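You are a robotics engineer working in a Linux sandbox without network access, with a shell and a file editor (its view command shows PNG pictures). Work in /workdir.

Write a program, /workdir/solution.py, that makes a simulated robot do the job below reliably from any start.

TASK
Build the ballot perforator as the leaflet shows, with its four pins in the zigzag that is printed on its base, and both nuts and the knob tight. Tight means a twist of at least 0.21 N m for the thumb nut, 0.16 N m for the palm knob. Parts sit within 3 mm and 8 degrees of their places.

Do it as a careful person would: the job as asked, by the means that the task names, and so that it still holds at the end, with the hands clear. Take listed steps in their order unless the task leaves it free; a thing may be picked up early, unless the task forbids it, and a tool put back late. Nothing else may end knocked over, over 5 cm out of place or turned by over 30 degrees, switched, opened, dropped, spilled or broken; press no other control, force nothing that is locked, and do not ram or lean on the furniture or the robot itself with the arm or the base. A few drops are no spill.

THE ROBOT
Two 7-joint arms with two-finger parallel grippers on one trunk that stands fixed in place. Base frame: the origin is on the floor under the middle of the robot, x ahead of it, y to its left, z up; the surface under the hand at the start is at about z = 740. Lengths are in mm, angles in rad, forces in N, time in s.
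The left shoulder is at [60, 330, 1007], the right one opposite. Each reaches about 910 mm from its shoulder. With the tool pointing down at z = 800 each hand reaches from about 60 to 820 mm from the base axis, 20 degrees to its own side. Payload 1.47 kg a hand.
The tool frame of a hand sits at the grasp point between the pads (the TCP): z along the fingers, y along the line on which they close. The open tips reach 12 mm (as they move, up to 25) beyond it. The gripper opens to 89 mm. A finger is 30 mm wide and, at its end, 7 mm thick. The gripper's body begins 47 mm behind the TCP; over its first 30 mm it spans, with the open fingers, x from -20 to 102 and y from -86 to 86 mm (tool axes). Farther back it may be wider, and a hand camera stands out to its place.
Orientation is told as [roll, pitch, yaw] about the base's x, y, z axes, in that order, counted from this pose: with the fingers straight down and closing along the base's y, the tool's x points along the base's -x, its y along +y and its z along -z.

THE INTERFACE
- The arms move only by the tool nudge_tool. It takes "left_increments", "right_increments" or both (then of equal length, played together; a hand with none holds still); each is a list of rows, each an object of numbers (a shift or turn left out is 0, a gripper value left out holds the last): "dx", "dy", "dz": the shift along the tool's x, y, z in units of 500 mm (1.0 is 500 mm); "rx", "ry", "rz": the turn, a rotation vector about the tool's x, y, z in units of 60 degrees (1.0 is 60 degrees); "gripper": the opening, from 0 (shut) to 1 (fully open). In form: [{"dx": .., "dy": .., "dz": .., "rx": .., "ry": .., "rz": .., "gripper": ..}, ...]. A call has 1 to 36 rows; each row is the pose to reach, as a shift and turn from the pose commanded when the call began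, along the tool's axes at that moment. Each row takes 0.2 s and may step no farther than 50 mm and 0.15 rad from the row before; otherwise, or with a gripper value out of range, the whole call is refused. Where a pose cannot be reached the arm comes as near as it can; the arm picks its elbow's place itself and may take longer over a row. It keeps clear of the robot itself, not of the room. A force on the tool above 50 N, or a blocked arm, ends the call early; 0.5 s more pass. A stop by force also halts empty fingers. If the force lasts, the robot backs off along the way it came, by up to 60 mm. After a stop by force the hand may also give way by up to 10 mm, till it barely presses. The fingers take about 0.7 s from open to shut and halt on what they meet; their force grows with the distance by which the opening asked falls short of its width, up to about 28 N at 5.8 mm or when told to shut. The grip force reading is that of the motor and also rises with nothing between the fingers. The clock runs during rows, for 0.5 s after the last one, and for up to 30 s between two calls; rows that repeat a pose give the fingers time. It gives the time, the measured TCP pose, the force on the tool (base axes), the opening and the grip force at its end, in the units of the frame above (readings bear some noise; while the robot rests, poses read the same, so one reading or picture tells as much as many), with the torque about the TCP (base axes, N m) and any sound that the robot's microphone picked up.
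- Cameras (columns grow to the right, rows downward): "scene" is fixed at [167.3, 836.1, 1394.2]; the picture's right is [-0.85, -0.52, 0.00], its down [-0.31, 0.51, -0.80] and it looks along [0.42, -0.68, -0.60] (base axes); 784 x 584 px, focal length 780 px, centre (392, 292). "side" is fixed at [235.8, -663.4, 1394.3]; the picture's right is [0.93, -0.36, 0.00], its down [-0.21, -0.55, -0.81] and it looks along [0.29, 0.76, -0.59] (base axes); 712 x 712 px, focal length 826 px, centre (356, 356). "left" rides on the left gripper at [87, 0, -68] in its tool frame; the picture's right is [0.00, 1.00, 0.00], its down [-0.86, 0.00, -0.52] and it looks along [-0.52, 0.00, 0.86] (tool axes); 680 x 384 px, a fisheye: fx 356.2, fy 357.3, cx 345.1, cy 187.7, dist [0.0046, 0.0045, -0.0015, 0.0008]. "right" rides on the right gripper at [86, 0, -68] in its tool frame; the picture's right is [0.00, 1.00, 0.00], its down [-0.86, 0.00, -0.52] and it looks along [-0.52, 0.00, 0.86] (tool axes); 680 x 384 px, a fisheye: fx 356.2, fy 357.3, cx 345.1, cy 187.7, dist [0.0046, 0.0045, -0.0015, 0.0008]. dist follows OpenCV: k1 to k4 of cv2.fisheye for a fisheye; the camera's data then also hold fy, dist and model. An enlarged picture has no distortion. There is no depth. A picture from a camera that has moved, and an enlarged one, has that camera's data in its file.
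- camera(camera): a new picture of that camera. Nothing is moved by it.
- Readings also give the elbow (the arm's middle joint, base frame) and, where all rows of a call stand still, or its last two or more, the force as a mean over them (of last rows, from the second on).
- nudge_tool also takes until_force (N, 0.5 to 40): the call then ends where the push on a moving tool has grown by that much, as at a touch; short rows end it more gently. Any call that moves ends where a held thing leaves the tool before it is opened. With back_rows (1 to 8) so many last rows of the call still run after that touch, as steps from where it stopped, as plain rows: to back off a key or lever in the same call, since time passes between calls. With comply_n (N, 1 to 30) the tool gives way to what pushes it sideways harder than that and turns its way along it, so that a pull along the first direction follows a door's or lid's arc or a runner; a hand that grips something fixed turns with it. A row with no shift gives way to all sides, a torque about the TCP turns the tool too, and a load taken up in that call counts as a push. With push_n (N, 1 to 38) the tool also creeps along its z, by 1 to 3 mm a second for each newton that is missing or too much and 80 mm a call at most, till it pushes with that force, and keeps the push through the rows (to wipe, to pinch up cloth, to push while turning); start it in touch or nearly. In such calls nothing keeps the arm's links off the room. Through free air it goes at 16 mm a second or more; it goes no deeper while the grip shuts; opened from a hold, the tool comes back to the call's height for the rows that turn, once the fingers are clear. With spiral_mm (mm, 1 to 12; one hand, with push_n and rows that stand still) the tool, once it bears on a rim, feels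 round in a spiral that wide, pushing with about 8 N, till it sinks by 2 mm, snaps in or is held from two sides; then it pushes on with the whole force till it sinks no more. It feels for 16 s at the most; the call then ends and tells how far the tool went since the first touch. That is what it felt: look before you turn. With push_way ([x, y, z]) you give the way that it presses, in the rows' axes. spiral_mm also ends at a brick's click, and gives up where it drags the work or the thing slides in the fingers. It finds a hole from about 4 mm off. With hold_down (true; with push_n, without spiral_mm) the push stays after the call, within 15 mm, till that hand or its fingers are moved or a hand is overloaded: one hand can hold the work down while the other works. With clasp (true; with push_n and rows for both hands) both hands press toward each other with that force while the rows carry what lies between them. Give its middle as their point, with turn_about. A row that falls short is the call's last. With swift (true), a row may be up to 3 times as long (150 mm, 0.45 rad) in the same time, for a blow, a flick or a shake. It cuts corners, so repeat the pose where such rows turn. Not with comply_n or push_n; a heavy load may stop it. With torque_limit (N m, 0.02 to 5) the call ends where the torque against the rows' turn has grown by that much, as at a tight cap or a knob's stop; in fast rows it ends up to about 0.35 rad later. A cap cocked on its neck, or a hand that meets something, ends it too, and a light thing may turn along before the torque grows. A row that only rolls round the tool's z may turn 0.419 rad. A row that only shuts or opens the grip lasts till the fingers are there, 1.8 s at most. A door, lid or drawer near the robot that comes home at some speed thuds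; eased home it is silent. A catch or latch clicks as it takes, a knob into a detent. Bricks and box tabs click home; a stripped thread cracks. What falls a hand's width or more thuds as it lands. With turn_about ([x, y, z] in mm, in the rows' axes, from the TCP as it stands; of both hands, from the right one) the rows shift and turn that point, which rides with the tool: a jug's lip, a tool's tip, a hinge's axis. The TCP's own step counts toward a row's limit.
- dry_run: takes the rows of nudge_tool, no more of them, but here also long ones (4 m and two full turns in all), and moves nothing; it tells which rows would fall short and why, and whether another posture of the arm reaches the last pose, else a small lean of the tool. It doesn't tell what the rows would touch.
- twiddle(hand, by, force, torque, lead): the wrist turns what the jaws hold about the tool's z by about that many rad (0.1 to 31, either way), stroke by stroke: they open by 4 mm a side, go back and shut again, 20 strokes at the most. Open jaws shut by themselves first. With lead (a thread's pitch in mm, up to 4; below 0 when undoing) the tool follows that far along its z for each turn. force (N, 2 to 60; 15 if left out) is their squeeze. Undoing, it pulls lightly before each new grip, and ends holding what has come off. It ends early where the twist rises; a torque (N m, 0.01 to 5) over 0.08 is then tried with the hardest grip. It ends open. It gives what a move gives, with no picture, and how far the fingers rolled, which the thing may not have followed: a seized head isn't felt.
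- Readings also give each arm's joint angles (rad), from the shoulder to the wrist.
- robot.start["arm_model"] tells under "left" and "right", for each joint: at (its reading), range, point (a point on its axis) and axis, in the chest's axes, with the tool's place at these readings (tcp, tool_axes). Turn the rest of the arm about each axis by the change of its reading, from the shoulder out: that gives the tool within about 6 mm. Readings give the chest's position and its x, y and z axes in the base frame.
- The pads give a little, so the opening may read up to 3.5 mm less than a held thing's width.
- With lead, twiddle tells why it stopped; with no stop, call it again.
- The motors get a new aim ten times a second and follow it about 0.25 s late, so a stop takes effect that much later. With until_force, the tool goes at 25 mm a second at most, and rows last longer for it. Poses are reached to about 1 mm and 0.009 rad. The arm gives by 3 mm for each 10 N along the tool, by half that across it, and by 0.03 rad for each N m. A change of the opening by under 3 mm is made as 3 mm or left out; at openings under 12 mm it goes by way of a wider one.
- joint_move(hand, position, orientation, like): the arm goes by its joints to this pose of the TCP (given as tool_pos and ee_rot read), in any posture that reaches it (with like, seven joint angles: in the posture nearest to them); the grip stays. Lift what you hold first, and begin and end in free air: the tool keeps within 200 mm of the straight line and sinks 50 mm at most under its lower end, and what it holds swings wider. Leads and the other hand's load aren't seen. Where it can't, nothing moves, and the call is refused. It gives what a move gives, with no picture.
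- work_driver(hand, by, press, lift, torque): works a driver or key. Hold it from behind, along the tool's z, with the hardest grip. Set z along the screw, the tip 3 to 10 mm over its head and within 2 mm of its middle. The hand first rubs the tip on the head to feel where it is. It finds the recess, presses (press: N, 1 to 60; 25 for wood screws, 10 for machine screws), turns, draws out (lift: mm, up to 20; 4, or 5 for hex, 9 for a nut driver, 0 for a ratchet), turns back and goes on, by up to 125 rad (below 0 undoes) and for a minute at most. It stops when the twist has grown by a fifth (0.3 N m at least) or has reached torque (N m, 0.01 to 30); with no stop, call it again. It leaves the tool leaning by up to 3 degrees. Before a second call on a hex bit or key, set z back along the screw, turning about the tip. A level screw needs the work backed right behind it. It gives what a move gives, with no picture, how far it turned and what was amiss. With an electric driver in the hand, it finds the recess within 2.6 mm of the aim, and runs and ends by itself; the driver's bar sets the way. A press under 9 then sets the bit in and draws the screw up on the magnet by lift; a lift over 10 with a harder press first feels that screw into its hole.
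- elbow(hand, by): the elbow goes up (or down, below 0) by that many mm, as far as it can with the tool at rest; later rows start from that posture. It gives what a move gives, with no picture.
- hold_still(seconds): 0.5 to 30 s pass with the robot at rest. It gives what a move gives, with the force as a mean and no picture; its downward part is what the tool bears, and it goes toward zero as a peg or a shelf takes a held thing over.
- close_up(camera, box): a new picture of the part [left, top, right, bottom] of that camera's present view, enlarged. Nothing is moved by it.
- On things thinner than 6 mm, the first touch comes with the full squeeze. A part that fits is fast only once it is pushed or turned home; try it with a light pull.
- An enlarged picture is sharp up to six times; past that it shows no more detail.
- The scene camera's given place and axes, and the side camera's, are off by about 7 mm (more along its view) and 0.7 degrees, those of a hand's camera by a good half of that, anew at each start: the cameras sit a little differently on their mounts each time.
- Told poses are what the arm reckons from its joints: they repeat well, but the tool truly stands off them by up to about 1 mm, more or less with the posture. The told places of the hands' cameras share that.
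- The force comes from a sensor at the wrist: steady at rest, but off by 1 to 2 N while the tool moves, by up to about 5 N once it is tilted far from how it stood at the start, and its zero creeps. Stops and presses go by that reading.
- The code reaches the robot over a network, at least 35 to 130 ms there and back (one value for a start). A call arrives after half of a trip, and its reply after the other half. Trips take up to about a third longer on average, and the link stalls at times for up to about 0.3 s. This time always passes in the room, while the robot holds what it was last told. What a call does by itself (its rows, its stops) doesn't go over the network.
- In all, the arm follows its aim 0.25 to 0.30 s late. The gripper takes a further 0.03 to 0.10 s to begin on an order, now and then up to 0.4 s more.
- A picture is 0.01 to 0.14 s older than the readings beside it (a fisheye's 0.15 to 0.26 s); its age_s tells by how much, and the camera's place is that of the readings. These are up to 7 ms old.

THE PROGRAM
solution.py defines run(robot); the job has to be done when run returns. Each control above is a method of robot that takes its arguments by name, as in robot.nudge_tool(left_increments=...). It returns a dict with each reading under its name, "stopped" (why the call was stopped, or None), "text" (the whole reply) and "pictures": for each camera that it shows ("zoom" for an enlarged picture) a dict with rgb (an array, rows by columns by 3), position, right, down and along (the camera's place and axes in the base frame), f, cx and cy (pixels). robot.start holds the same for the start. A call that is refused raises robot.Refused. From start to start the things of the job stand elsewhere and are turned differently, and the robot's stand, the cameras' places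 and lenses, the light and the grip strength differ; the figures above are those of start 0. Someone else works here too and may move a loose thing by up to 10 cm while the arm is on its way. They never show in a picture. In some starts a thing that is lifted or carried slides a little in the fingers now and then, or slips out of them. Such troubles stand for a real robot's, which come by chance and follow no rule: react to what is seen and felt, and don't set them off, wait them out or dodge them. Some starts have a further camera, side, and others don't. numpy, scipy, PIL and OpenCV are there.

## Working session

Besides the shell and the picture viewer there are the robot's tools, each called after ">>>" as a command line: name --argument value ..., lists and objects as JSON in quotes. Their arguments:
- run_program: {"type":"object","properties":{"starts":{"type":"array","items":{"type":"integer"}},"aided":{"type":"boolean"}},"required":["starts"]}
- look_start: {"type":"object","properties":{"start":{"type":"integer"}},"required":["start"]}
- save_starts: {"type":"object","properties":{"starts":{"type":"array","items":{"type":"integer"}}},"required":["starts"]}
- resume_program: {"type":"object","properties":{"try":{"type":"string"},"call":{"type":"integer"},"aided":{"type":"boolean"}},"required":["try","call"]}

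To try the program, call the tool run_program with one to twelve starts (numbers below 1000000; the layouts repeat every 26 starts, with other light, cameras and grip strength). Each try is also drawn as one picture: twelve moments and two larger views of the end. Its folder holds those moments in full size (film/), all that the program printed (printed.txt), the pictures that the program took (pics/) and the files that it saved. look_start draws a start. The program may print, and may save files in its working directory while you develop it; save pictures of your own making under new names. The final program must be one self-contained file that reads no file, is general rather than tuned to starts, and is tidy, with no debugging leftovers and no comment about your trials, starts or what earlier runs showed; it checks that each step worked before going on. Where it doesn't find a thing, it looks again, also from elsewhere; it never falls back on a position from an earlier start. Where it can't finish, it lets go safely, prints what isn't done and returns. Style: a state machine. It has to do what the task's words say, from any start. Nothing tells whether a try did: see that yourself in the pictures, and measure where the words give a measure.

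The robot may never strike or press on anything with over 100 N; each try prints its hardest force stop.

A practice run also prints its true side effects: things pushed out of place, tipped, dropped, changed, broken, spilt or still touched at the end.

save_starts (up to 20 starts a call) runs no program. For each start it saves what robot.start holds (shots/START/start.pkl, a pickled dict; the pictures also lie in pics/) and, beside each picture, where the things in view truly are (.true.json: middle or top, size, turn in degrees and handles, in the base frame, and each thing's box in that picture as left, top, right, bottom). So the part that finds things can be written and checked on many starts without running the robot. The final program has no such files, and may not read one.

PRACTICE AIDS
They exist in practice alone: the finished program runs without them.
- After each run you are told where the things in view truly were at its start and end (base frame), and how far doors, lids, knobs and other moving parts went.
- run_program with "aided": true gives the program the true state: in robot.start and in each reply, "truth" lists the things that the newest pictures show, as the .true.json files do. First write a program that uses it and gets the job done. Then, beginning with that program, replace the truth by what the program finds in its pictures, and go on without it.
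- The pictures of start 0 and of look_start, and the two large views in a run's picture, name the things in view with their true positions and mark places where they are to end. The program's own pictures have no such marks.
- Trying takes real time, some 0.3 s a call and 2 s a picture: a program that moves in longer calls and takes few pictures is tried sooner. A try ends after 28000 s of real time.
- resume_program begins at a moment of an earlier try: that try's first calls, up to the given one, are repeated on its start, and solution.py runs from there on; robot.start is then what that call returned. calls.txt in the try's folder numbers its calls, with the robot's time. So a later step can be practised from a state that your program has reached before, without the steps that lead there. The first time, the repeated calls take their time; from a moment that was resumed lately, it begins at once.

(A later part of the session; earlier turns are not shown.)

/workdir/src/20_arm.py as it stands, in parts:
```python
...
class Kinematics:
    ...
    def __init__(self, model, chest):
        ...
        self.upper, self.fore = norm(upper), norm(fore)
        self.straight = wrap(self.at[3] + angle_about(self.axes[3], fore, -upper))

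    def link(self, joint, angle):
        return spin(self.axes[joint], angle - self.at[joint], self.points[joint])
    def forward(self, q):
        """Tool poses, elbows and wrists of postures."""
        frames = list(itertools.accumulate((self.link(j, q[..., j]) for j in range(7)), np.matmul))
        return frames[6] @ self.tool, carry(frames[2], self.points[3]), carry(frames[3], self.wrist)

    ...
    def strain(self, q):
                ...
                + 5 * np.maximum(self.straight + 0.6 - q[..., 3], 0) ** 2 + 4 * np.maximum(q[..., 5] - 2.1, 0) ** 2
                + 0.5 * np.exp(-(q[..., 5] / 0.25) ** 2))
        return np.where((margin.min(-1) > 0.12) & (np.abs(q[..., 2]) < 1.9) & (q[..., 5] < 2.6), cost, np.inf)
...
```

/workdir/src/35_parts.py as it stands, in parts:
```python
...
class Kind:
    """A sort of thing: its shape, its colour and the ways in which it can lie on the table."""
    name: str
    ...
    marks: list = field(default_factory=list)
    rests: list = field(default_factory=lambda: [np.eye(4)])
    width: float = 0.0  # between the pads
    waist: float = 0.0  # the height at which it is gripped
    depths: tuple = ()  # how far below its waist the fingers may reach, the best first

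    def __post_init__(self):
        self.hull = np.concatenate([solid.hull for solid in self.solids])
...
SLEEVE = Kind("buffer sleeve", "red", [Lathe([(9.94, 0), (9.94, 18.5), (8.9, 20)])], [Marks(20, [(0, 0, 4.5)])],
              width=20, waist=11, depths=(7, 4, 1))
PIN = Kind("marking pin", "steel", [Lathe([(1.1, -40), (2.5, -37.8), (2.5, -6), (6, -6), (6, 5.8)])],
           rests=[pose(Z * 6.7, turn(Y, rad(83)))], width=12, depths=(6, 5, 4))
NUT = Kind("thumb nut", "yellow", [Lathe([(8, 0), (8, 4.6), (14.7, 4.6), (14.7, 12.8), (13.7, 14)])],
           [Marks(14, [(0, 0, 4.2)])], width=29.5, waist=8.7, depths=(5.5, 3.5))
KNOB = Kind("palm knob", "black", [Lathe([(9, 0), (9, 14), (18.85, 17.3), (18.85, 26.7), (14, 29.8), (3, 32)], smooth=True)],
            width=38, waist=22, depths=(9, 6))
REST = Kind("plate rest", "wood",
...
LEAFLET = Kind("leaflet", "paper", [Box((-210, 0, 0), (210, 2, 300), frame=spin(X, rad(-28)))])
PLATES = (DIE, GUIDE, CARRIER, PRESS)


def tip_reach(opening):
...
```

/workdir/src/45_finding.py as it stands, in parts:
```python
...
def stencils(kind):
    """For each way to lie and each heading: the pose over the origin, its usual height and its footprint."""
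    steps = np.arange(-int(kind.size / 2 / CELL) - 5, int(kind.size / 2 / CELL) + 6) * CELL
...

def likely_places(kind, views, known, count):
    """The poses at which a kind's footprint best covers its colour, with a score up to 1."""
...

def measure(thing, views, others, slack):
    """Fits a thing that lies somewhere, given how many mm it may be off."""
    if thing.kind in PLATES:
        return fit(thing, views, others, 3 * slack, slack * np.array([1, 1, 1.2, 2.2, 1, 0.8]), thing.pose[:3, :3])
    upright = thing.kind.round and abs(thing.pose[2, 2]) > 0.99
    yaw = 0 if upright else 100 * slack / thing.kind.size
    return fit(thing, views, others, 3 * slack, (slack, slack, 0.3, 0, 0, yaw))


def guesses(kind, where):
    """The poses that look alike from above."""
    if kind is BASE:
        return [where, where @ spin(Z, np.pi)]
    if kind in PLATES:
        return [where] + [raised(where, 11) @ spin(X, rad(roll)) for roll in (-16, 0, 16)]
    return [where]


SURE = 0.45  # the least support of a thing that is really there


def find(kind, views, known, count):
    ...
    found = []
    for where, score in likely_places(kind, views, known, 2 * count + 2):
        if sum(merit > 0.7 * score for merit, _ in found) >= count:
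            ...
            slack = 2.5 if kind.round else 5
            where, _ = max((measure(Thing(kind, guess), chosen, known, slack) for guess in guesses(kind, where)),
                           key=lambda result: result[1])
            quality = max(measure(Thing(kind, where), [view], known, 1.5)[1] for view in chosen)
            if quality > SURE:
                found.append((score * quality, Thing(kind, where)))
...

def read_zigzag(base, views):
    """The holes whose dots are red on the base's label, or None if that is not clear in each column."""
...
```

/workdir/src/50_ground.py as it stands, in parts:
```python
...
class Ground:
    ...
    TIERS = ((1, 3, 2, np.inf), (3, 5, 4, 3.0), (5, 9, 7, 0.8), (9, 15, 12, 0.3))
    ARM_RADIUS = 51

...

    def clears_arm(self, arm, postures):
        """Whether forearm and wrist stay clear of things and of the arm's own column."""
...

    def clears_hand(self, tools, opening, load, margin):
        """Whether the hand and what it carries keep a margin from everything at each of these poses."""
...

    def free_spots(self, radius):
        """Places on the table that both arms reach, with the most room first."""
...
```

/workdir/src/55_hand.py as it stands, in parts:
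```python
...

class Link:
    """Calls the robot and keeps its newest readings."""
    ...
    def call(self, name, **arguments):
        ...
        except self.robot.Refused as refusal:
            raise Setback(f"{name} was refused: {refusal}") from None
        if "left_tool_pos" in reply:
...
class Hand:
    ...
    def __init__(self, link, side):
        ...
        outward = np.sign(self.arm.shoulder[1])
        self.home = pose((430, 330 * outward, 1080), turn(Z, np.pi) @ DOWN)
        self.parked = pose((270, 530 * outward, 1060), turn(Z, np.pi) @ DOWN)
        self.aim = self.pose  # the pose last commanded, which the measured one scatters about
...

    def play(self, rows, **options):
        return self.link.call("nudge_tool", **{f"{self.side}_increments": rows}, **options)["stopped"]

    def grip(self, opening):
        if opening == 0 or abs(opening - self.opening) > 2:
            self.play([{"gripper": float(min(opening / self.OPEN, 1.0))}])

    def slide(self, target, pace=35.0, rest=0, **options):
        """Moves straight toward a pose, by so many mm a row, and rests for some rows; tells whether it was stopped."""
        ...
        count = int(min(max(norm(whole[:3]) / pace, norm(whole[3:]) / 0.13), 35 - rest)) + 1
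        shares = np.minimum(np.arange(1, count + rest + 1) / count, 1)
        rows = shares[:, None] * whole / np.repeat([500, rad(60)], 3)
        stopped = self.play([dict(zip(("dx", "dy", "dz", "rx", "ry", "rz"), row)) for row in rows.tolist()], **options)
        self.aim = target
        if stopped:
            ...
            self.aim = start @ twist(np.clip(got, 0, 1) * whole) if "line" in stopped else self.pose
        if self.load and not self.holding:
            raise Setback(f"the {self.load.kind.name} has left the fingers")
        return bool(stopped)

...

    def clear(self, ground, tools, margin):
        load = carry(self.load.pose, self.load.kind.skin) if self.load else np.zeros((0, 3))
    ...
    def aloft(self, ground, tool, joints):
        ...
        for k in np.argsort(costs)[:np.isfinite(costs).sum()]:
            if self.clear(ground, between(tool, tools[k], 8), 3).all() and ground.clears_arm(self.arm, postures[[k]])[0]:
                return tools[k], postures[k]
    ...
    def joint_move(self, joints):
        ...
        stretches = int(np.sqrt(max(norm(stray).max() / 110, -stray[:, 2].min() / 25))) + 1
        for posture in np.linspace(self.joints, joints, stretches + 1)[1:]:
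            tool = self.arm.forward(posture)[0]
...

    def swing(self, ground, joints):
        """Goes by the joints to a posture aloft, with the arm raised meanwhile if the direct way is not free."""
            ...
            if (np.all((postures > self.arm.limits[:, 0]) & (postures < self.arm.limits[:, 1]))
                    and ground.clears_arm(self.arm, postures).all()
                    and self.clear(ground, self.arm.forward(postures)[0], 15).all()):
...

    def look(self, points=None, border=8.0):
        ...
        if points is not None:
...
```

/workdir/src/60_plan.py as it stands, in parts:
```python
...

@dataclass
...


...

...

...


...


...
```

View /workdir/v/a.png

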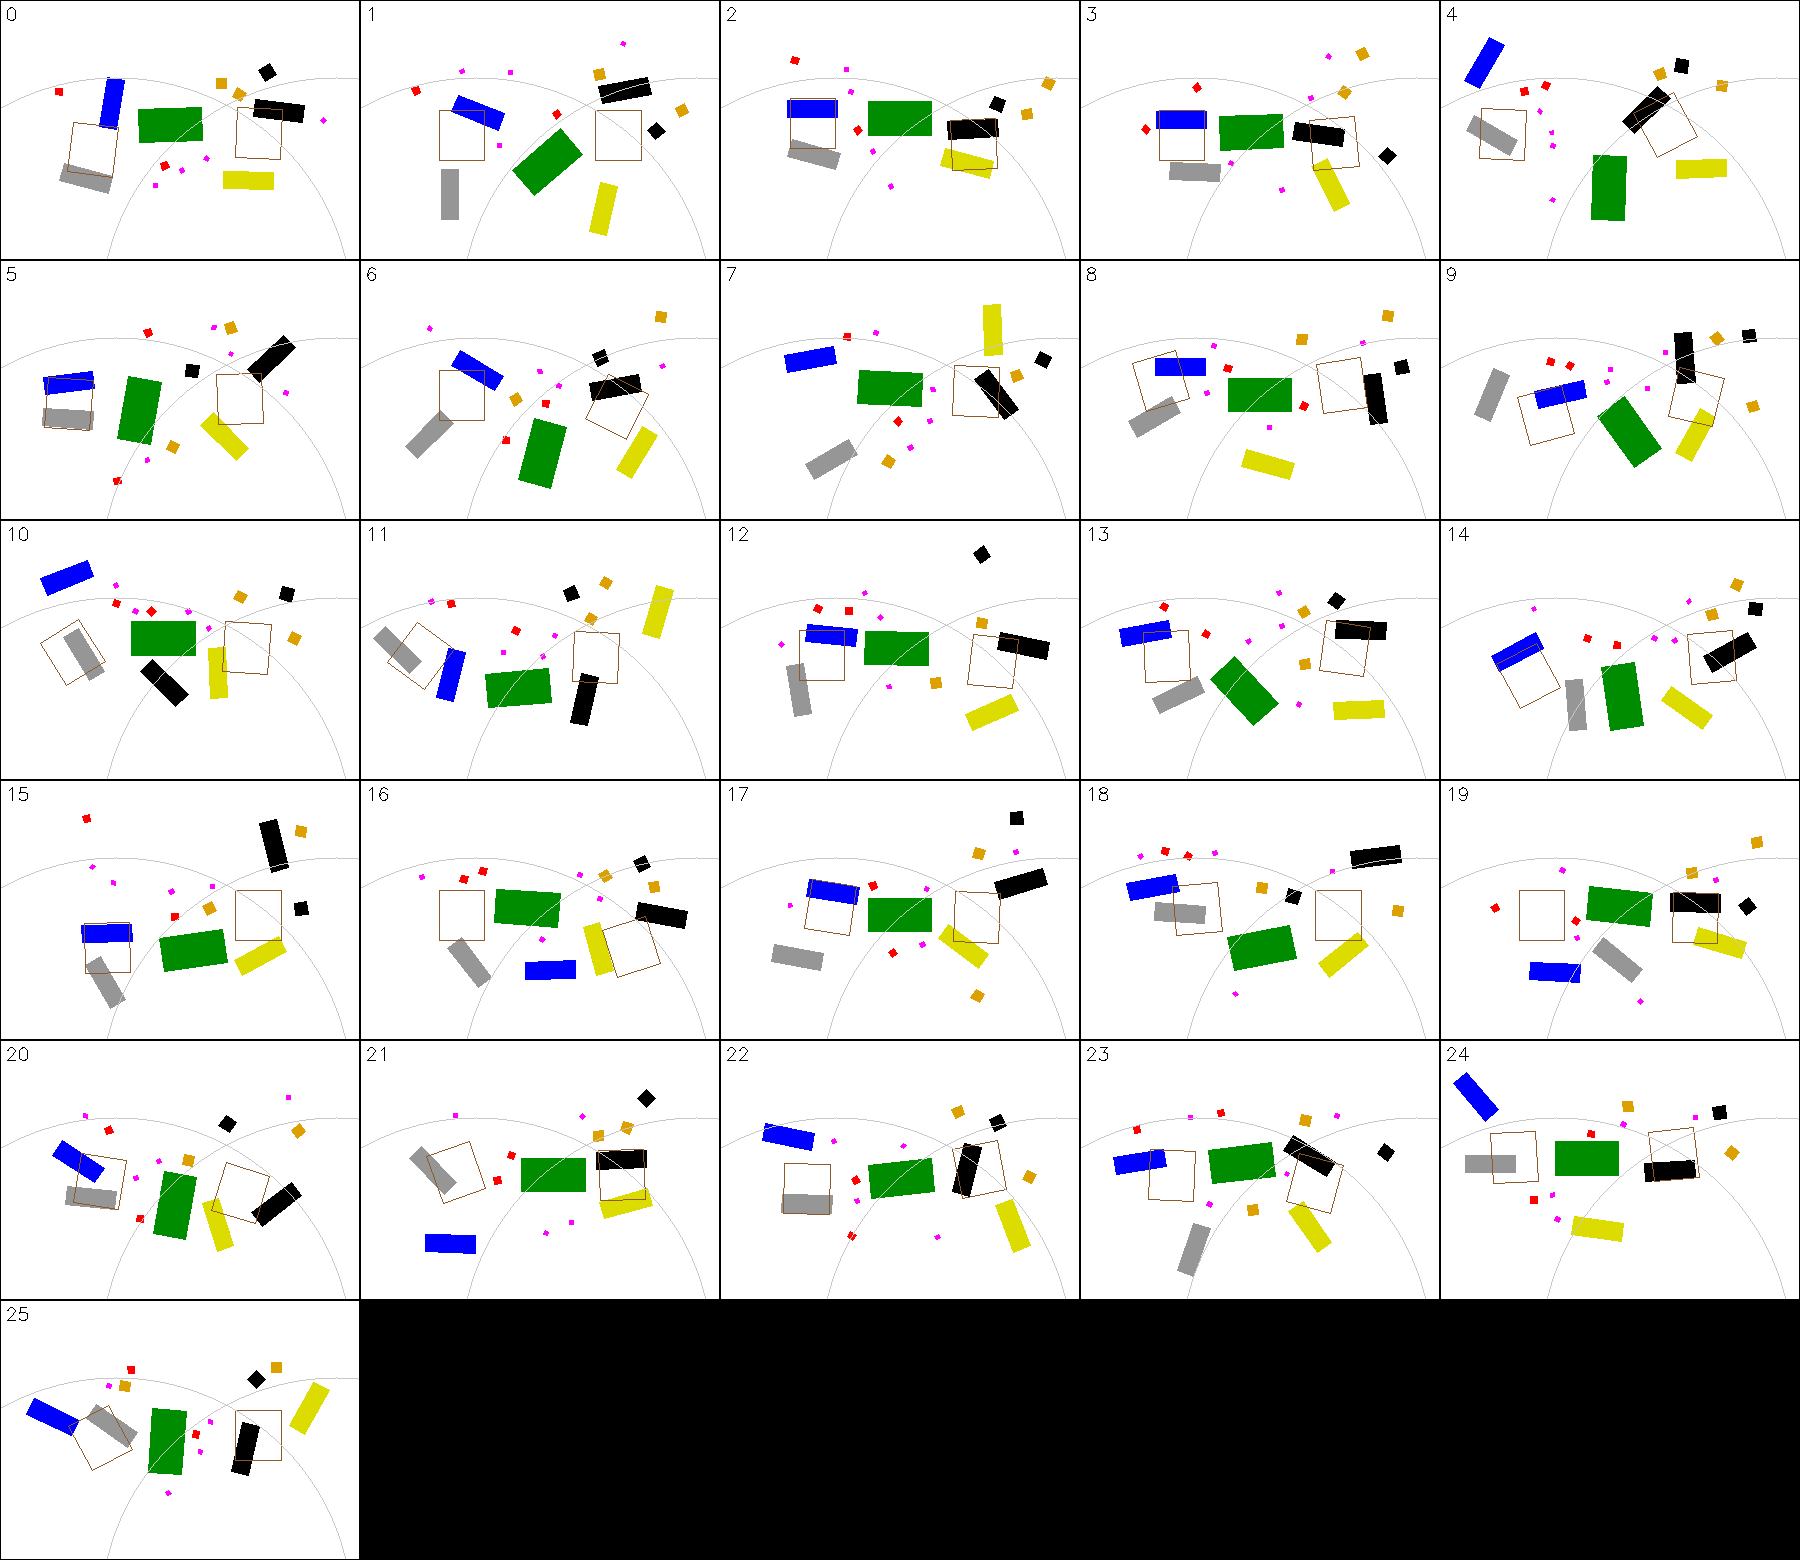

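```bash
cd /workdir; python - <<'E'
import re
def sub(f,a,b,n=1):
    s=open(f).read(); assert a in s,(f,a); open(f,'w').write(s.replace(a,b) if n==0 else s.replace(a,b,n))
def cut(f,a,b,new):
    s=open(f).read(); i=s.index(a); j=s.index(b,i) if b else len(s); open(f,'w').write(s[:i]+new+s[j:])
open('dev/ed.py','w').write('''def sub(f,a,b,n=1):
    f='/workdir/'+f; s=open(f).read(); assert a in s,(f,a); open(f,'w').write(s.replace(a,b) if n==0 else s.replace(a,b,n))
def cut(f,a,b,new):
    f='/workdir/'+f; s=open(f).read(); i=s.index(a); j=s.index(b,i) if b else len(s); open(f,'w').write(s[:i]+new+s[j:])
G,A,SH,P,V,F,GR,H,PL,J=['src/'+n+'.py' for n in '10_geometry 20_arm 30_shapes 35_parts 40_vision 45_finding 50_ground 55_hand 60_plan 70_job'.split()]
''')
f='src/20_arm.py'
sub(f,'''        """Tool poses, elbows and wrists of postures."""''','''        """Tool poses of postures, with the places of elbow, wrist and the wrist's housing, which stands to one side."""''')
sub(f,'''        return frames[6] @ self.tool, carry(frames[2], self.points[3]), carry(frames[3], self.wrist)''',
'''        return (frames[6] @ self.tool, carry(frames[2], self.points[3]), carry(frames[3], self.wrist),
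                carry(frames[4], self.wrist + 50 * self.axes[5]))''')
sub(f,'''-upper))
''','''-upper))
        self.shunned = []  # postures that the robot has refused
''')
sub(f,'''+ 0.5 * np.exp(-(q[..., 5] / 0.25) ** 2))''','''+ 6 * np.maximum(q[..., 3] - 2.3, 0) ** 2 + 0.5 * np.exp(-(q[..., 5] / 0.25) ** 2)
                + sum(4 * np.exp(-norm(q - posture) ** 2) for posture in self.shunned))''')

f='src/35_parts.py'
sub(f,'''    rests: list = field(default_factory=lambda: [np.eye(4)])
''','''    tilt: float = 0.0  # of its z axis, as it usually lies on the table
''')
sub(f,"its shape, its colour and the ways in which it can lie on the table.","its shape, its colour and how it is handled.")
sub(f,'''the best first
''','''the best first
    drops: tuple = (0,)  # how far above its seat it may be let go, since its hole or post guides it from there
''')
sub(f,'''Lathe)

''','''Lathe)

    def lying(self, where):
        """A pose turned like a given one, with the middle over the origin and the lowest point at its height."""
        rotation = where[:3, :3]
        return pose([*-(rotation @ self.middle)[:2], -np.min(self.hull @ rotation[2])], rotation)

''')
sub(f,"rests=[pose(Z * 6.7, turn(Y, rad(83)))], width=12, depths=(6, 5, 4))","tilt=rad(83.5), width=12, depths=(6, 5, 4), drops=(0, 3.5, 8, 13, 18))")
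sub(f,"depths=(7, 4, 1))","depths=(7, 4, 1), drops=(0, 12, 24))")
sub(f,"depths=(5.5, 3.5))","depths=(6.5, 4.5, 3.5))")
sub(f,"depths=(9, 6))","depths=(12, 9, 6))")

f='src/45_finding.py'
cut(f,'''    """For each way to lie and''','def likely_places','''    """For each heading of a thing that lies as usual: its pose over the origin, its height and its footprint."""
    steps = np.arange(-int(kind.size / 2 / CELL) - 5, int(kind.size / 2 / CELL) + 6) * CELL
    places = grid(steps, steps).reshape(len(steps), -1, 2)
    out = []
    for angle in [0] if kind.round and not kind.tilt else np.arange(0, 360, 5 if kind.size > 100 else 10):
        where = kind.lying(spin(Z, rad(angle)) @ spin(Y, kind.tilt))
        heights = top_heights(Thing(kind, where), places)
        inside = (heights > 0) & (heights < 45)
        ring = ndimage.binary_dilation(inside, iterations=4) & ~ndimage.binary_dilation(heights > 0)
        out.append((where, 4 * round(np.median(heights[inside]) / 4),
                    (inside / inside.sum() - ring / ring.sum()).astype(np.float32) / 2))
    return out


''')
cut(f,'def measure(','def guesses','''def measure(thing, views, others, slack):
    """Fits a thing that lies somewhere, given how many mm it may be off."""
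    kind, yaw = thing.kind, 100 * slack / thing.kind.size
    if kind in PLATES:
        return fit(thing, views, others, 3 * slack, slack * np.array([1, 1, 1.2, 2.2, 1, 0.8]), thing.pose[:3, :3])
    if kind.round and abs(thing.pose[2, 2]) > 0.99:
        yaw = 0
    return fit(thing, views, others, 3 * slack, (slack, slack, 0.3, 0, 0, yaw))


def best_fit(results):
    return max(results, key=lambda result: result[1])


def presence(thing, views, others):
    """How well the best of some pictures shows a thing where it is thought to be."""
    return max((measure(thing, [view], others, 1.5)[1] for view in best_views(thing, views, others, 3)), default=0)


''')
cut(f,'''            where, _ = max((measure''','''            if quality > SURE''','''            where, _ = best_fit(measure(Thing(kind, guess), chosen, known, slack) for guess in guesses(kind, where))
            quality = presence(Thing(kind, where), chosen, known)
''')
sub(f,'def read_zigzag','''def attitudes(kind, where):
    """The ways in which a part may have come to lie, given a pose that matches its footprint."""
    if kind in PLATES:
        angles = grid([0], (0, -10, 10, -22, 22, -38, 38), (0, -15, 15, -32, 32, -55, 55, 90) + (180,) * (kind is PRESS))
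    elif kind is PIN:
        angles = grid((0, -12, 12, 180, 168, 192), (55, 70, 84, 100, 120), [0])
    else:
        angles = np.vstack([grid(np.arange(0, 360, 30 / max(np.sin(rad(tilt)), 0.01)), [tilt], [0]) for tilt in range(0, 181, 30)])
    turns = spin(Z, heading(where[:3, 1]) - np.pi / 2) @ pose(rotation=Rotation.from_euler("ZYX", rad(angles)).as_matrix())
    return [pose(place(where) - place(kind.lying(where))) @ kind.lying(each) for each in turns]


def orient(thing, views, others):
    """The pose of a part that may lie in any way, from close pictures of several sides, and its support."""
    kind = thing.kind
    spread = np.array([1, 1, 1.2, 2.2, 1.2, 1] if kind in PLATES else [1, 1, 1, 2.5, 2.5, 0])

    def refit(where, slack):
        return fit(Thing(kind, where), views, others, 2.5 * slack, slack * spread, where[:3, :3])

    def judged(where):
        return where, np.mean([fit(Thing(kind, where), [view], others, 3, (1, 1, 1, 0.3, 0.3, 0.3))[1] for view in views])

    results = sorted((refit(where, 4 + kind.size / 80) for where in attitudes(kind, thing.pose)), key=lambda result: -result[1])
    return best_fit(judged(refit(where, 2)[0]) for where, _ in results[:6])


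def read_zigzag''')

f='src/50_ground.py'
sub(f,"ARM_RADIUS = 51","ARM_RADIUS = 55")
cut(f,'    def clears_arm','    def clears_hand','''    def arm_room(self, arm, postures):
        """By how much forearm and wrist stay clear of things and of the arm's own column."""
        tools, elbows, wrists, housings = arm.forward(postures)
        points = np.concatenate([np.linspace(elbows, housings, 6, axis=1), np.linspace(elbows, wrists, 6, axis=1),
                                 np.linspace(wrists, carry(tools, -240 * Z), 3, axis=1)], 1)
        column = norm(np.maximum(points[:, -3:] - arm.shoulder, (-np.inf, -np.inf, 0))).min(1)
        return np.minimum(self.gap(points, self.ARM_RADIUS) - self.ARM_RADIUS, column - 160)

''')
cut(f,'    def free_spots',None,'''    def free_spots(self, radius, count):
        """Places on the table, well apart, that have room round them and that both arms reach."""
        room = ndimage.distance_transform_edt(self.maps[1] <= TABLE) * CELL
        places = grid(np.arange(350, 660, 20), np.arange(-300, 600, 20))
        room = room[tuple(((places - self.origin) / CELL).astype(int).T)]
        merit = np.minimum(room, radius + 70) - 0.1 * norm(places - (470, 60))
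        for _ in range(count):
            best = places[merit.argmax()]
            merit[norm(places - best) < 120] = -np.inf
            yield np.array([*best, TABLE])


''')

f='src/55_hand.py'
sub(f,"ground.clears_arm(self.arm, postures[[k]])[0]","ground.arm_room(self.arm, postures[[k]]) > 0")
sub(f,"ground.clears_arm(self.arm, postures).all()","ground.arm_room(self.arm, postures).min() > 0")
sub(f,'''        self.home = pose((430, 330 * outward, 1080), turn(Z, np.pi) @ DOWN)
''','')
sub(f,'''class Link:''','''class Refusal(Setback):
    """The robot would not make a move."""


class Link:''')
sub(f,'raise Setback(f"{name} was refused','raise Refusal(f"{name} was refused')
sub(f,'''        return self.link.call("nudge_tool", **{f"{self.side}_increments": rows}, **options)["stopped"]
''','''        return self.link.call("nudge_tool", **{f"{self.side}_increments": rows}, **options)["stopped"]

    def glide(self, whole, count, rest, **options):
        """Plays a shift and turn in so many even rows, and some more at rest."""
        rows = np.minimum(np.arange(1, count + rest + 1) / count, 1)[:, None] * whole / np.repeat([500, rad(60)], 3)
        return self.play([dict(zip(("dx", "dy", "dz", "rx", "ry", "rz"), row)) for row in rows.tolist()], **options)
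''')
cut(f,'''        shares = np.minimum''','''        self.aim = target''','''        stopped = self.glide(whole, count, rest, **options)
''')
sub(f,'''    def clear(self''','''    def wind(self, centre, angle, pace=0.145, **options):
        """Turns the hand clockwise, seen from above, about the upright through a point; tells whether it was stopped."""
        local = inv(self.aim)
        stopped = self.glide(np.r_[0, 0, 0, -angle * local[:3, 2]], min(int(abs(angle) / pace) + 1, 36), 0,
                             turn_about=carry(local, centre).tolist(), **options)
        self.aim = self.pose if stopped else spin(Z, -angle, centre) @ self.aim
        return bool(stopped)

    def torque(self, centre):
        """The torque on the hand about the upright through a point."""
        return (self.reading("torque") + np.cross(place(self.pose) - centre, self.force))[2]

    def clear(self''')
cut(f,'''        for posture in np.linspace(self.joints, joints, stretches''','''    def swing''','''        for left, posture in zip(range(stretches)[::-1], np.linspace(self.joints, joints, stretches + 1)[1:]):
            tool = self.arm.forward(posture)[0]
            angles = Rotation.from_matrix(tool[:3, :3] @ DOWN).as_euler("xyz")
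            try:
                stopped = self.link.call("joint_move", hand=self.side, position=place(tool).tolist(),
                                         orientation=angles.tolist(), like=posture.tolist())["stopped"]
            except Refusal:
                if left:
                    continue
                self.arm.shunned.append(posture)
                raise
            self.aim = self.pose if stopped else tool
            self.check_load()
            if stopped:
                raise Setback(f"the {self.side} arm was stopped on its way")

''')
sub(f,'''        if self.load and not self.holding:
            raise Setback(f"the {self.load.kind.name} has left the fingers")
''','''        self.check_load()
''')
sub(f,'''    def play(''','''    def check_load(self):
        if self.load and not self.holding:
            raise Setback(f"the {self.load.kind.name} is not in the fingers")

    def play(''')

f='src/60_plan.py'
sub(f,'''def grip_frames''','''@dataclass
class Goal:
    """Poses at which a load may be let go, what each costs, and from how far above it is brought there."""
    poses: np.ndarray
    costs: np.ndarray
    rise: float
    fitting: bool = False  # on the base, not on the table


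def grip_frames''')
sub(f,'''    pitch, side, depth = grid(rad([0, -8, 8, -16, 16, -24, 24, 32, 40, 48, 56]), (0, -6, 6, -11, 11), kind.depths).T
''','''    toppled = kind.round and not kind.tilt and abs(thing.pose[2, 2]) < 0.7
    depths = kind.width * np.array([0.43, 0.33, 0.23]) if toppled else kind.depths
    pitch, side, depth = grid(rad(np.arange(-40, 65, 8)), (0, -6, 6, -11, 11), depths).T
''')
sub(f,"np.maximum(kind.depths[0]","np.maximum(depths[0]")
sub(f,"(2.0 if kind.round else -0.5)","(2.0 if kind is PIN else 1.2 if kind.round else -0.5)")
sub(f,"0.02 * np.abs(side)","0.04 * np.abs(side)")
cut(f,'''        fine = np.isfinite(strain)''','''        for passed''','''        room = ground.arm_room(hand.arm, postures)
        total = costs[chosen] + 0.6 * strain + 0.04 * np.maximum(50 - room, 0)
        fine = np.isfinite(strain) & (room > 0)
        chosen, postures, total = chosen[fine], postures[fine], total[fine]
''')
cut(f,'def way_to_leave','def viewpoint','''def hold_cost(load):
    """What it costs to fit a part that is held so: screws need the tool's axis, a pin's tip has to be in view."""
    axis = load.pose[:3, 2]
    if load.kind in TIGHT:
        return 0.0 if angle_between(axis, -Z) < rad(7) and abs(carry(load.pose, load.kind.waist * Z)[0]) < 5 else np.inf
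    return 1.5 if load.kind is PIN and axis[0] < -0.2 else 0.0


def way_to_leave(hand, ground, load, goal):
    """The cheapest way to bring a load to a goal, or None."""
    tools, costs = goal.poses @ inv(load.pose), goal.costs + (hold_cost(load) if goal.fitting else 0.0)
    costs[(tools[:, 2, 2] > 0.02) | (np.abs(tools[:, 2, 1]) > 0.45)] = np.inf
    costs[costs < np.inf] += ground.crowding(tools[costs < np.inf], load.kind.width + RELEASE)
    ways = reaches(hand, ground, tools, costs, [raised(tools, goal.rise)])
    winding = 0.4 * (goal.fitting and load.kind in TIGHT)  # a wrist that is wound back gives a long first stroke
    return min(ways, key=lambda way: way.cost - winding * way.joints[6], default=None)


def table_goal(ground, kind, attitude, cost):
    """Free places on the table for a part in some attitude."""
    attitudes = attitude @ spins(kind) if kind.round and abs(attitude[2, 2]) < 0.99 else [attitude]
    poses = np.concatenate([pose(spot) @ spin(Z, rad(np.arange(0, 360, 20))) @ kind.lying(each)
                            for spot in ground.free_spots(kind.size / 2, 2) for each in attitudes])
    return Goal(poses, cost + np.repeat([0.0, 1.5], len(poses) // 2), STANDOFF)


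def best_take(takes, ground, thing, goals):
    """Of ways to take a thing, the one that is cheapest together with a way to one of the goals, and that cost."""
    best, least = None, np.inf
    for goal in goals:
        known = {}
        for take in takes:
            if take.cost + goal.costs.min() + 0.3 > least or sum(way is not None for way in known.values()) > 25:
                break
            load = Thing(thing.kind, inv(take.tool) @ thing.pose)
            key = (take.hand, *np.rint(place(load.pose) / 3), *np.rint(20 * load.pose[:3, 2]))
            if key not in known:
                known[key] = way_to_leave(take.hand, ground, load, goal)
            if known[key] and take.cost + known[key].cost < least:
                best, least = take, take.cost + known[key].cost
    return best, least


PRONGS = 12.0  # the opening for raking


def way_to_rake(hands, ground, thing):
    """Where to set the finger tips down behind a thing that cannot be gripped, and how far to draw them, or None."""
    bearing, lean, behind = grid(rad(np.arange(0, 360, 10)), rad([0, 15, 28, 38, 46]), np.arange(15, thing.kind.size / 2 + 35, 7)).T
    frames = pose([*thing.middle[:2], TABLE + 2.5], turn(Z, bearing) @ DOWN)
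    outward = frames[:, :3, 0]
    tools = pose(behind[:, None] * outward) @ frames @ spin(Y, lean) @ pose((15.5, 0, -tip_reach(PRONGS)))
    draws = -(behind[:, None] + 50) * outward
    costs = Ground([*ground.things, thing]).crowding(tools, PRONGS) + lean + 0.01 * behind
    skin = carry(raised(thing.pose, 2), thing.kind.skin)
    for share in (0.33, 0.67, 1.0):
        costs[costs < np.inf] += ground.crowding((pose(share * draws) @ tools)[costs < np.inf], PRONGS) / 3
        costs += 2 * (ground.gap(skin - 70 * share * outward[:, None], 3) < 0)
    ways = [way for hand in hands for way in reaches(
        hand, ground, tools, costs + 2 * angle_between(draws, (hand.arm.shoulder - thing.middle) * (1, 1, 0)),
        [backed(tools, STANDOFF), pose(draws) @ tools])]
    return min(((way, draws[way.index]) for way in ways), key=lambda pair: pair[0].cost, default=None)


def way_to_press(hands, ground, points):
    """A pose that has the tips of the shut fingers just over one of some points, the first ones rather, or None."""
    which, bearing, lean = grid(range(len(points)), rad(np.arange(0, 360, 15)), rad([0, 20, 40])).T
    tools = (pose(points[which.astype(int)] + 6 * Z, turn(Z, bearing) @ DOWN) @ spin(Y, lean)
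             @ pose(np.c_[15.5 * (lean > 0), 0 * lean, 0 * lean - tip_reach(0)]))
    costs = ground.crowding(tools, 0) + 0.5 * which + 2 * lean
    return min((way for hand in hands for way in reaches(hand, ground, tools, costs)), key=lambda way: way.cost, default=None)


def free_turn(hand, ground, centre, opening, sense):
    """How far the hand can turn about the upright through a point, clockwise for a sense of 1."""
    step = np.pi / 6  # from one flat of a nut to the next
    angles = step * np.arange(1, int(np.clip((2.6 + sense * hand.joints[6]) / step, 0, 9)) + 1)
    free = np.isfinite(ground.crowding(spin(Z, -sense * angles, centre) @ hand.aim, opening))
    return step * np.cumprod(free).sum()


''')
sub('src/35_parts.py','''PLATES = (DIE, GUIDE, CARRIER, PRESS)
''','''PLATES = (DIE, GUIDE, CARRIER, PRESS)
TIGHT = {NUT: 0.21, KNOB: 0.16}  # N m
''')
E
cat > src/70_job.py <<'E'
# ---------------------------------------------------------------------------------------------- the job

KIT = {LEAFLET: 1, BASE: 1, GUIDE: 1, CARRIER: 1, PRESS: 1, DIE: 1, BLOCK: 1, REST: 2, KNOB: 1, NUT: 2, SLEEVE: 2, PIN: 4}
SURVEY = {"left": ((430, 540), (600, 540), (770, 540), (760, 340), (600, 340), (430, 340), (430, 140), (600, 140), (750, 140)),
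          "right": ((430, -270), (600, -270), (780, -270), (770, -60), (600, -60), (430, -60))}
PATIENCE = 12  # setbacks and detours that one part may take
THREAD_FOOT = 86.0  # where the posts widen below their thread


@dataclass(eq=False)
class Seat:
    """Where a part belongs, in the base's frame, and how far above that it meets its post or hole."""
    kind: Kind
    at: tuple
    lead_in: float


def leaflet_order(zigzag):
    def on_posts(kind, height, places=(0,)):
        return [Seat(kind, (x, 0, height), POST_TOP - height) for x in places]

    both = (-POST_X, POST_X)
    return (on_posts(DIE, 20) + on_posts(GUIDE, 28) + on_posts(SLEEVE, 38, both) + on_posts(CARRIER, 58)
            + [Seat(PIN, (x, y, 72), 34) for x, y in zigzag]
            + on_posts(PRESS, 78) + on_posts(NUT, 86, both) + [Seat(KNOB, (0, 0, 86), 13)])


class Job:
    """The state machine: each state is a method that does one step, checks it and returns the next state."""

    def __init__(self, robot):
        self.link = Link(robot)
        self.hands = [Hand(self.link, side) for side in HANDS]
        self.hand = self.hands[0]
        self.things, self.base = [], None  # what stands on the table, apart from the parts that are fitted
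        self.views = []  # the newest pictures of the whole table
        self.open_seats, self.filled = [], []
        self.part = self.take = self.leave = self.seat = None
        self.attempts = 0

    def run(self, state=None):
        state = state or self.survey
        while state:
            try:
                state = state()
            except Setback as setback:
                print(f"Setback: {setback}.")
                self.attempts += 1
                state = self.recover
            if self.attempts > PATIENCE:
                break
        self.finish()

    # ------------------------------------------------------------------ helpers

    def seated(self, seat):
        return Thing(seat.kind, self.base.pose @ pose(seat.at))

    def around(self, *left_out):
        return [thing for thing in self.things if thing not in left_out] + [
            self.seated(seat) for seat in self.filled if seat not in left_out]

    def ground(self, *left_out):
        return Ground(self.around(*left_out))

    def missing(self, kind):
        return KIT[kind] - sum(thing.kind is kind for thing in self.around())

    def use(self, hand):
        """Makes a hand the working one, with the other out of its way."""
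        for other in self.hands:
            if other is not hand:
                other.park(self.ground())
        self.hand = hand

    def go(self, reach, tool=None, opening=None):
        self.use(reach.hand)
        if opening is not None:
            self.hand.grip(opening)
        self.hand.travel(self.ground(), reach.tool if tool is None else tool, reach.joints)

    def sweep(self):
        """Takes pictures of the whole table, from a little elsewhere at each attempt."""
        shift = 35 * min(self.attempts, 1) * turn(Z, 2.4 * self.attempts) @ X
        self.views = []
        for hand in self.hands:
            self.use(hand)
            for x, y in SURVEY[hand.side]:
                hand.travel(self.ground(), hand.facing(np.array([x, y, TABLE]) + shift, np.pi, rad(31), 350))
                hand.grip(hand.OPEN)
                self.views.append(hand.look())

    def walk_round(self, hands, thing, sides, border):
        """Pictures of a thing, all with one camera, from several sides: bearing, lean and distance."""
        views = []
        for bearing, lean, distance in sides:
            self.go(viewpoint([self.hand] if views else hands, self.ground(), thing, distance, bearing, lean), opening=Hand.OPEN)
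            views.append(self.hand.look(thing, border))
        return views

    def goals(self, part):
        """Where a part may go: to its seat, or to the table for a better grip; one that is upside down, first on its side."""
        kind, ground = part.kind, self.ground(part)
        seats = [seat for seat in self.open_seats if seat.kind is kind]
        poses = np.concatenate([raised(self.seated(seat).pose, drop) @ spins(kind) for drop in kind.drops for seat in seats])
        goals = [Goal(poses, 0.08 * np.repeat(kind.drops, len(poses) // len(kind.drops)), seats[0].lead_in + 30, True),
                 table_goal(ground, kind, spin(Y, kind.tilt), 3.5)]
        if kind.round and part.pose[2, 2] < -0.5:
            goals.append(table_goal(ground, kind, spin(Y, np.pi / 2), 15))
        return goals + [table_goal(ground, kind, part.pose, 40)]

    def let_go(self, rise):
        hand = self.hand
        self.part = hand.held
        hand.grip(hand.load.kind.width + RELEASE)
        hand.load = None
        self.things.append(self.part)
        hand.move(raised(hand.aim, rise), 20)

    def feel_load(self):
        """Measures how the part lies in the fingers, in which it may have slid."""
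        hand = self.hand
        view = hand.look(hand.held, 10)
        held, axes = Thing(hand.load.kind, view.tool @ hand.load.pose), view.tool[:3, :3]
        where, quality = fit(held, [view], [], 5, (1.5, 1, 1.5, 1.5, 3, 1.5), axes)
        slid, better = best_fit(fit(Thing(held.kind, spin(axes[:, 1], rad(angle), carry(held.pose, held.kind.waist * Z)) @ held.pose),
                                    [view], [], 14, (5, 1, 5, 4, 7, 2), axes) for angle in (0, -12, 12, -26, 26))
        if better > quality + 0.07:
            where, quality = slid, better
        hand.load.pose = inv(view.tool) @ where
        return quality

    def sight_base(self, kind):
        """Measures where the assembly stands, by the plate that a kind of part goes into or else by the base."""
        seat = next((seat for seat in self.filled if seat.kind is {PIN: CARRIER, KNOB: PRESS}.get(kind)), None)
        anchor = self.seated(seat) if seat else self.base
        others = [*self.around(seat, anchor), self.hand.held]
        where, quality = fit(anchor, [self.hand.look(anchor, 10)], others, 6, (2, 2, 1, 0.15, 0.15, 1))
        if quality < SURE:
            raise Setback("the base is not where it was")
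        self.base.pose = where @ inv(anchor.pose) @ self.base.pose

    def tool_at(self, height):
        """The tool's pose that has the held part so high over its seat."""
        return self.base.pose @ raised(self.target, height) @ inv(self.hand.load.pose)

    def height(self, part):
        """How high a part is over the seat in hand."""
        return carry(inv(self.seated(self.seat).pose), part.middle)[2] - part.kind.middle[2]

    def feel_through(self, level):
        """Lowers the held part a little below a level; where it bears on a rim, shifts it about till it sinks."""
        hand, target = self.hand, self.target
        if hand.slide(self.tool_at(level + 2), 3, rest=3, until_force=6):
            return False
        free = hand.force[2]
        for shift in np.vstack([np.zeros(3), *(circle(0, radius, 0.9)[:, :3] for radius in (0.8, 1.5, 2.2))]):
            self.target = pose(shift) @ target
            hand.slide(self.tool_at(level - 3), 1.5, rest=3)
            if hand.force[2] - free < 1.2 and self.height(hand.held) < level - 1.8:
                print('probed', self.seat.kind.name, level, shift[:2], inv(hand.aim)[:3, :3] @ self.base.pose[:3, :3] @ shift)
                return True
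        return False

    # ------------------------------------------------------------------ states: knowing the table

    def survey(self):
        self.sweep()
        for hand in self.hands:
            hand.camera.table_hue = table_hue([view for view in self.views if view.camera is hand.camera])
        self.things = find(LEAFLET, self.views, [], 1)
        self.things += find(BASE, self.views, self.things, 1)
        if self.missing(BASE):
            raise Setback("the base is not to be seen")
        self.base = self.things[-1]
        return self.study_base

    def study_base(self):
        close = []
        for hand in self.hands[::-1]:
            sides = np.array([(1.2, 0.3, 270), (2.6, -0.1, 250), (3.7, 0.55, 290), (5.1, 0.1, 260)]) + (0.5 * self.attempts, 0, 0)
            close += self.walk_round([hand], self.base, sides, 15)
            misses = calibrate(hand.camera, self.base, close[-4:], [])
            print(misses)
            if np.sum(misses < 1) < 3:
                raise Setback("the pictures of the base do not agree")
        zigzag = read_zigzag(self.base, close)
        if zigzag is None:
            raise Setback("the zigzag cannot be read")
        self.open_seats = leaflet_order(zigzag)
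        for kind in KIT:
            self.things += find(kind, self.views, self.things, self.missing(kind))
        return self.hunt

    def search(self):
        """Looks over the whole table again, and forgets what is no longer in its place."""
        self.sweep()
        self.things = [thing for thing in self.things
                       if thing.kind in (LEAFLET, BASE) or presence(thing, self.views, self.around()) > SURE]
        for kind in (LEAFLET, BLOCK, REST):
            self.things += find(kind, self.views, self.around(), self.missing(kind))
        return self.hunt

    def hunt(self):
        """Takes a close look at each spot that has the colour of a missing part."""
        for kind in (kind for kind in KIT if kind.width and self.missing(kind)):
            for where, score in list(likely_places(kind, self.views, self.around(), self.missing(kind) + 3)):
                if self.missing(kind):
                    part, distance = Thing(kind, where), 160 + 0.6 * kind.size
                    views = self.walk_round(self.hands, part, [(bearing, 0.0, distance) for bearing in (3.1, 1.6, 4.7)], 25)
                    part.pose, quality = orient(part, views, self.around())
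                    print('HUNT', kind.name, '%.2f %.2f' % (score, quality), part.middle, 'tilt', np.degrees(np.arccos(part.pose[2, 2])))
                    if quality > SURE + 0.05:
                        self.things.append(part)
        return self.choose

    def recover(self):
        hand = self.hand
        if not self.open_seats:
            return self.survey
        if hand.holding:
            return self.inspect
        hand.load = None
        return self.verify if self.seat else self.search

    # ------------------------------------------------------------------ states: taking a part

    def plan(self, part, hands):
        """The best way to take a part, and its cost with what has to follow."""
        ground = self.ground(part)
        return best_take(ways_to_take(hands, ground, part), ground, part, self.goals(part))

    def choose(self):
        if not self.open_seats:
            return None
        kind, self.seat = self.open_seats[0].kind, None
        plans = [(part, *self.plan(part, self.hands)) for part in self.things if part.kind is kind]
        if not plans:
            raise Setback(f"no {kind.name} is to be seen")
        self.part, self.take, _ = min(plans, key=lambda plan: plan[2])
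        return self.approach if self.take else self.rake

    def rake(self):
        """Draws a part that no grip reaches nearer, with the finger tips."""
        plan = way_to_rake(self.hands, self.ground(self.part), self.part)
        if not plan:
            raise Setback(f"the {self.part.kind.name} is out of reach")
        way, draw = plan
        self.go(way, backed(way.tool, STANDOFF), PRONGS)
        if not self.hand.slide(way.tool, 3, until_force=4):
            self.hand.slide(pose(draw) @ way.tool, 4, until_force=15)
        self.hand.move(backed(self.hand.aim, STANDOFF))
        self.things.remove(self.part)
        self.attempts += 1
        return self.search

    def approach(self):
        part = self.part
        self.go(self.take, backed(self.take.tool, STANDOFF), part.kind.width + 12)
        view, others = self.hand.look(part, 15), self.around(part)
        rolls = spin(X, rad([0, -7, 7] if part.kind in PLATES else [0]))
        part.pose, quality = best_fit(measure(Thing(part.kind, where), [view], others, 3) for where in part.pose @ rolls)
        if quality < SURE:
            self.things.remove(part)
            raise Setback(f"the {part.kind.name} is not where it was")
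        take, _ = self.plan(part, [self.hand])
        step, self.take = inv(self.take.tool) @ (take or self.take).tool, take
        if take and norm(place(step)) < 25 and norm(rotvec(step)) < 0.3:
            return self.pick
        self.attempts += 0.25
        return self.approach if take else self.choose

    def pick(self):
        hand, part, tool = self.hand, self.part, self.take.tool
        hand.grip(self.take.opening)
        hand.move(backed(tool, 40))
        if hand.slide(backed(tool, 4), 5, until_force=6):
            hand.move(backed(tool, STANDOFF))
            self.things.remove(part)
            raise Setback(f"something is in the way to the {part.kind.name}")
        hand.slide(tool, 1, until_force=4)
        hand.grip(0)
        hand.load = Thing(part.kind, inv(hand.pose) @ part.pose)
        self.things.remove(part)
        if not hand.holding:
            hand.load = None
            hand.grip(self.take.opening)
            hand.move(backed(tool, STANDOFF))
            raise Setback(f"the grip has missed the {part.kind.name}")
        hand.move(raised(hand.aim, 35), 12)
        self.gripped_at = self.attempts
        return self.inspect

    def inspect(self):
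        """Sees how the part is held, and decides where it goes; after two setbacks with one grip, to the table."""
        quality = self.feel_load()
        hand, goals = self.hand, self.goals(self.hand.held)
        if quality < SURE - 0.1 or self.attempts >= self.gripped_at + 2:
            goals = goals[1:]
        ways = [(way, goal) for goal in goals if (way := way_to_leave(hand, self.ground(), hand.load, goal))]
        if not ways:
            raise Setback(f"there is no place for the {hand.load.kind.name}")
        self.leave, goal = min(ways, key=lambda pair: pair[0].cost - 2.5 * pair[1].fitting)
        return self.align if goal.fitting else self.set_down

    def set_down(self):
        hand, tool = self.hand, self.leave.tool
        self.go(self.leave, raised(tool, STANDOFF))
        if not hand.slide(raised(tool, 4), 5, until_force=6):
            hand.slide(raised(tool, -3), 1, until_force=3)
        self.let_go(STANDOFF)
        self.attempts += 1
        return self.search if self.attempts > self.gripped_at + 2 else self.choose

    # ------------------------------------------------------------------ states: fitting a part

    def align(self):
        hand, kind = self.hand, self.hand.load.kind
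        target = inv(self.base.pose) @ self.leave.tool @ hand.load.pose
        seat = min((seat for seat in self.open_seats if seat.kind is kind), key=lambda seat: norm(place(target) - seat.at))
        self.drop = target[2, 3] - seat.at[2]
        self.target = raised(target, -self.drop)
        hover, sides = self.tool_at(seat.lead_in + 30), []
        if kind in PLATES:  # a plate hides the base, so that is looked at from one side
            tools = pose(np.array([[-100.0], [100], [-75], [75]]) * self.base.pose[:3, 1]) @ hover
            sides = reaches(hand, self.ground(), tools, np.where(hand.clear(self.ground(), tools, 11), (0, 1, 1, 2), np.inf))
        self.go(*sides[:1] or (self.leave, hover))
        self.sight_base(kind)
        self.go(self.leave, self.tool_at(seat.lead_in + 15))
        self.seat = seat
        self.feel_load()
        return self.start_thread if kind in TIGHT else self.insert

    def insert(self):
        hand, seat = self.hand, self.seat
        levels = [seat.lead_in - 1.5] if seat.kind is PIN else [seat.lead_in - 1, THREAD_FOOT - seat.at[2]]
        if not all(self.feel_through(level) for level in levels):
            hand.slide(self.tool_at(seat.lead_in + 15), 5)
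            raise Setback(f"the {seat.kind.name} does not go in")
        if not hand.slide(self.tool_at(self.drop + 2), 4.0, until_force=5):
            hand.slide(self.tool_at(self.drop), 1.0, until_force=4)
        self.let_go(seat.lead_in + 30)
        return self.verify

    def start_thread(self):
        """Sets a nut or the knob on its thread."""
        hand, seat = self.hand, self.seat
        hand.move(self.tool_at(seat.lead_in + 3), 10)
        stopped = hand.slide(self.tool_at(seat.lead_in - 10), 1.0, until_force=4)
        print('entered', seat.lead_in - self.height(hand.held), stopped)
        self.strokes = 0
        return self.screw

    def screw(self):
        """One stroke; where the twist rises, it goes on slowly till the part is tight."""
        hand, seat, kind = self.hand, self.seat, self.seat.kind
        centre = carry(hand.held.pose, kind.waist * Z)
        idle = hand.torque(centre)
        stopped = hand.wind(centre, free_turn(hand, self.ground(), centre, kind.width, 1), push_n=4, torque_limit=0.1)
        print('twist', hand.torque(centre) - idle, idle, 'height', self.height(hand.held))
        tight = False
        for _ in range(8 if stopped else 0):
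            if hand.torque(centre) - idle > 1.35 * TIGHT[kind]:
                tight = True
                break
            hand.wind(centre, 0.08, 0.02)
            print('twist', hand.torque(centre) - idle, 'height', self.height(hand.held))
        self.part = hand.held
        hand.grip(kind.width + RELEASE)
        hand.load = None
        hand.aim = raised(hand.aim, hand.pose[2, 3] - hand.aim[2, 3])
        self.strokes += 1
        if tight or self.strokes > 24:
            hand.move(raised(hand.aim, 40))
            where, q = fit(self.part, [hand.look(self.part, 12)], self.around(), 6, (.5, .5, 3, 0, 0, 0))
            print('TIGHT', tight, 'seen height', self.height(Thing(kind, where)))
            return self.done
        return self.regrip

    def regrip(self):
        """Winds the open hand back, and takes the nut or knob again, square and centred."""
        hand, part = self.hand, self.part
        kind, centre = part.kind, carry(part.pose, part.kind.waist * Z)
        views = [hand.look(part, 12)]
        hand.wind(centre, -free_turn(hand, self.ground(), centre, kind.width + RELEASE, -1))
        views.append(hand.look(part, 12))
        part.pose, quality = fit(Thing(kind, pose(place(part.pose))), views, self.around(), 6, (1.5, 1.5, 3, 1, 1, 0))
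        print('seen %.2f' % quality, place(inv(self.seated(self.seat).pose) @ part.pose), np.degrees(part.pose[:2, 2]))
        if quality < SURE:
            hand.move(raised(hand.aim, 40))
            raise Setback(f"the {kind.name} has left its thread")
        tips = carry(part.pose, kind.waist * Z) - kind.depths[0] * Z
        hand.move(backed(pose(tips, turn(Z, heading(-hand.aim[:3, 0])) @ DOWN), tip_reach(kind.width)), 3)
        hand.grip(0)
        hand.load = Thing(kind, inv(hand.aim) @ part.pose)
        return self.screw

    def verify(self):
        seat = self.seat
        part = self.seated(seat)
        if self.part in self.things:
            self.things.remove(self.part)
        view = self.hand.look(Thing(seat.kind, raised(part.pose, 10)), 25)
        part.pose, quality = best_fit(fit(Thing(seat.kind, raised(part.pose, height)), [view], self.around(), 8, (0.7, 0.7, 4, 1, 2, 0.5), part.pose[:3, :3])
                                      for height in np.arange(0, seat.lead_in, 8))
        print('VERIFY', seat.kind.name, '%.2f' % quality, place(inv(self.seated(seat).pose) @ part.pose))
        if quality < SURE + 0.1 or seat.kind in TIGHT:
            self.seat = None
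            return self.search
        if self.height(part) < 2.5:
            return self.done
        self.part = part
        self.things.append(part)
        return self.press_home

    def press_home(self):
        """Presses lightly on a part that has stuck above its seat; on a plate, at its higher end."""
        part = self.part
        along = np.sign(part.pose[2, 0]) * np.array([38, 30, 22]) if part.kind in PLATES else [0]
        way = way_to_press(self.hands, self.ground(), carry(part.pose, grid(along, [0], [part.kind.solids[0].hull[:, 2].max()])))
        if not way:
            raise Setback(f"the {part.kind.name} has stuck out of reach")
        above = raised(way.tool, 60)
        self.go(way, above, 0)
        for shift in (0 * X, X, -X, Y, -Y):
            if not self.hand.slide(pose(1.5 * shift) @ raised(way.tool, -4 - self.height(part)), 1.5, until_force=5):
                break
        self.hand.move(above)
        self.hand.grip(60)
        self.attempts += 1
        return self.verify

    def done(self):
        print(f"Fitted: {self.seat.kind.name}.")
        self.open_seats.remove(self.seat)
        self.filled.append(self.seat)
        self.seat, self.attempts = None, 0
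        return self.choose

    def finish(self):
        self.use(None)


def run(robot):
    Job(robot).run()
E
cd dev; python - <<'E'
from ed import *
cut(H,'    def look(','            local = carry','''    def look(self, thing=None, border=8.0):
        """An enlarged picture of a thing with a border of so many mm, or of the middle of the camera's view."""
        box = [148, 0, 532, 384]
        if thing:
''')
sub(H,"carry(inv(self.pose @ self.camera.mount), points)","carry(inv(self.pose @ self.camera.mount) @ thing.pose, thing.kind.hull)")
sub(F,'''    for where, score in likely_places(kind, views, known, 2 * count + 2):''','''    for where, score in likely_places(kind, views, known, 2 * count + 2) if count else ():''')
E
```

```text
(no output)
```

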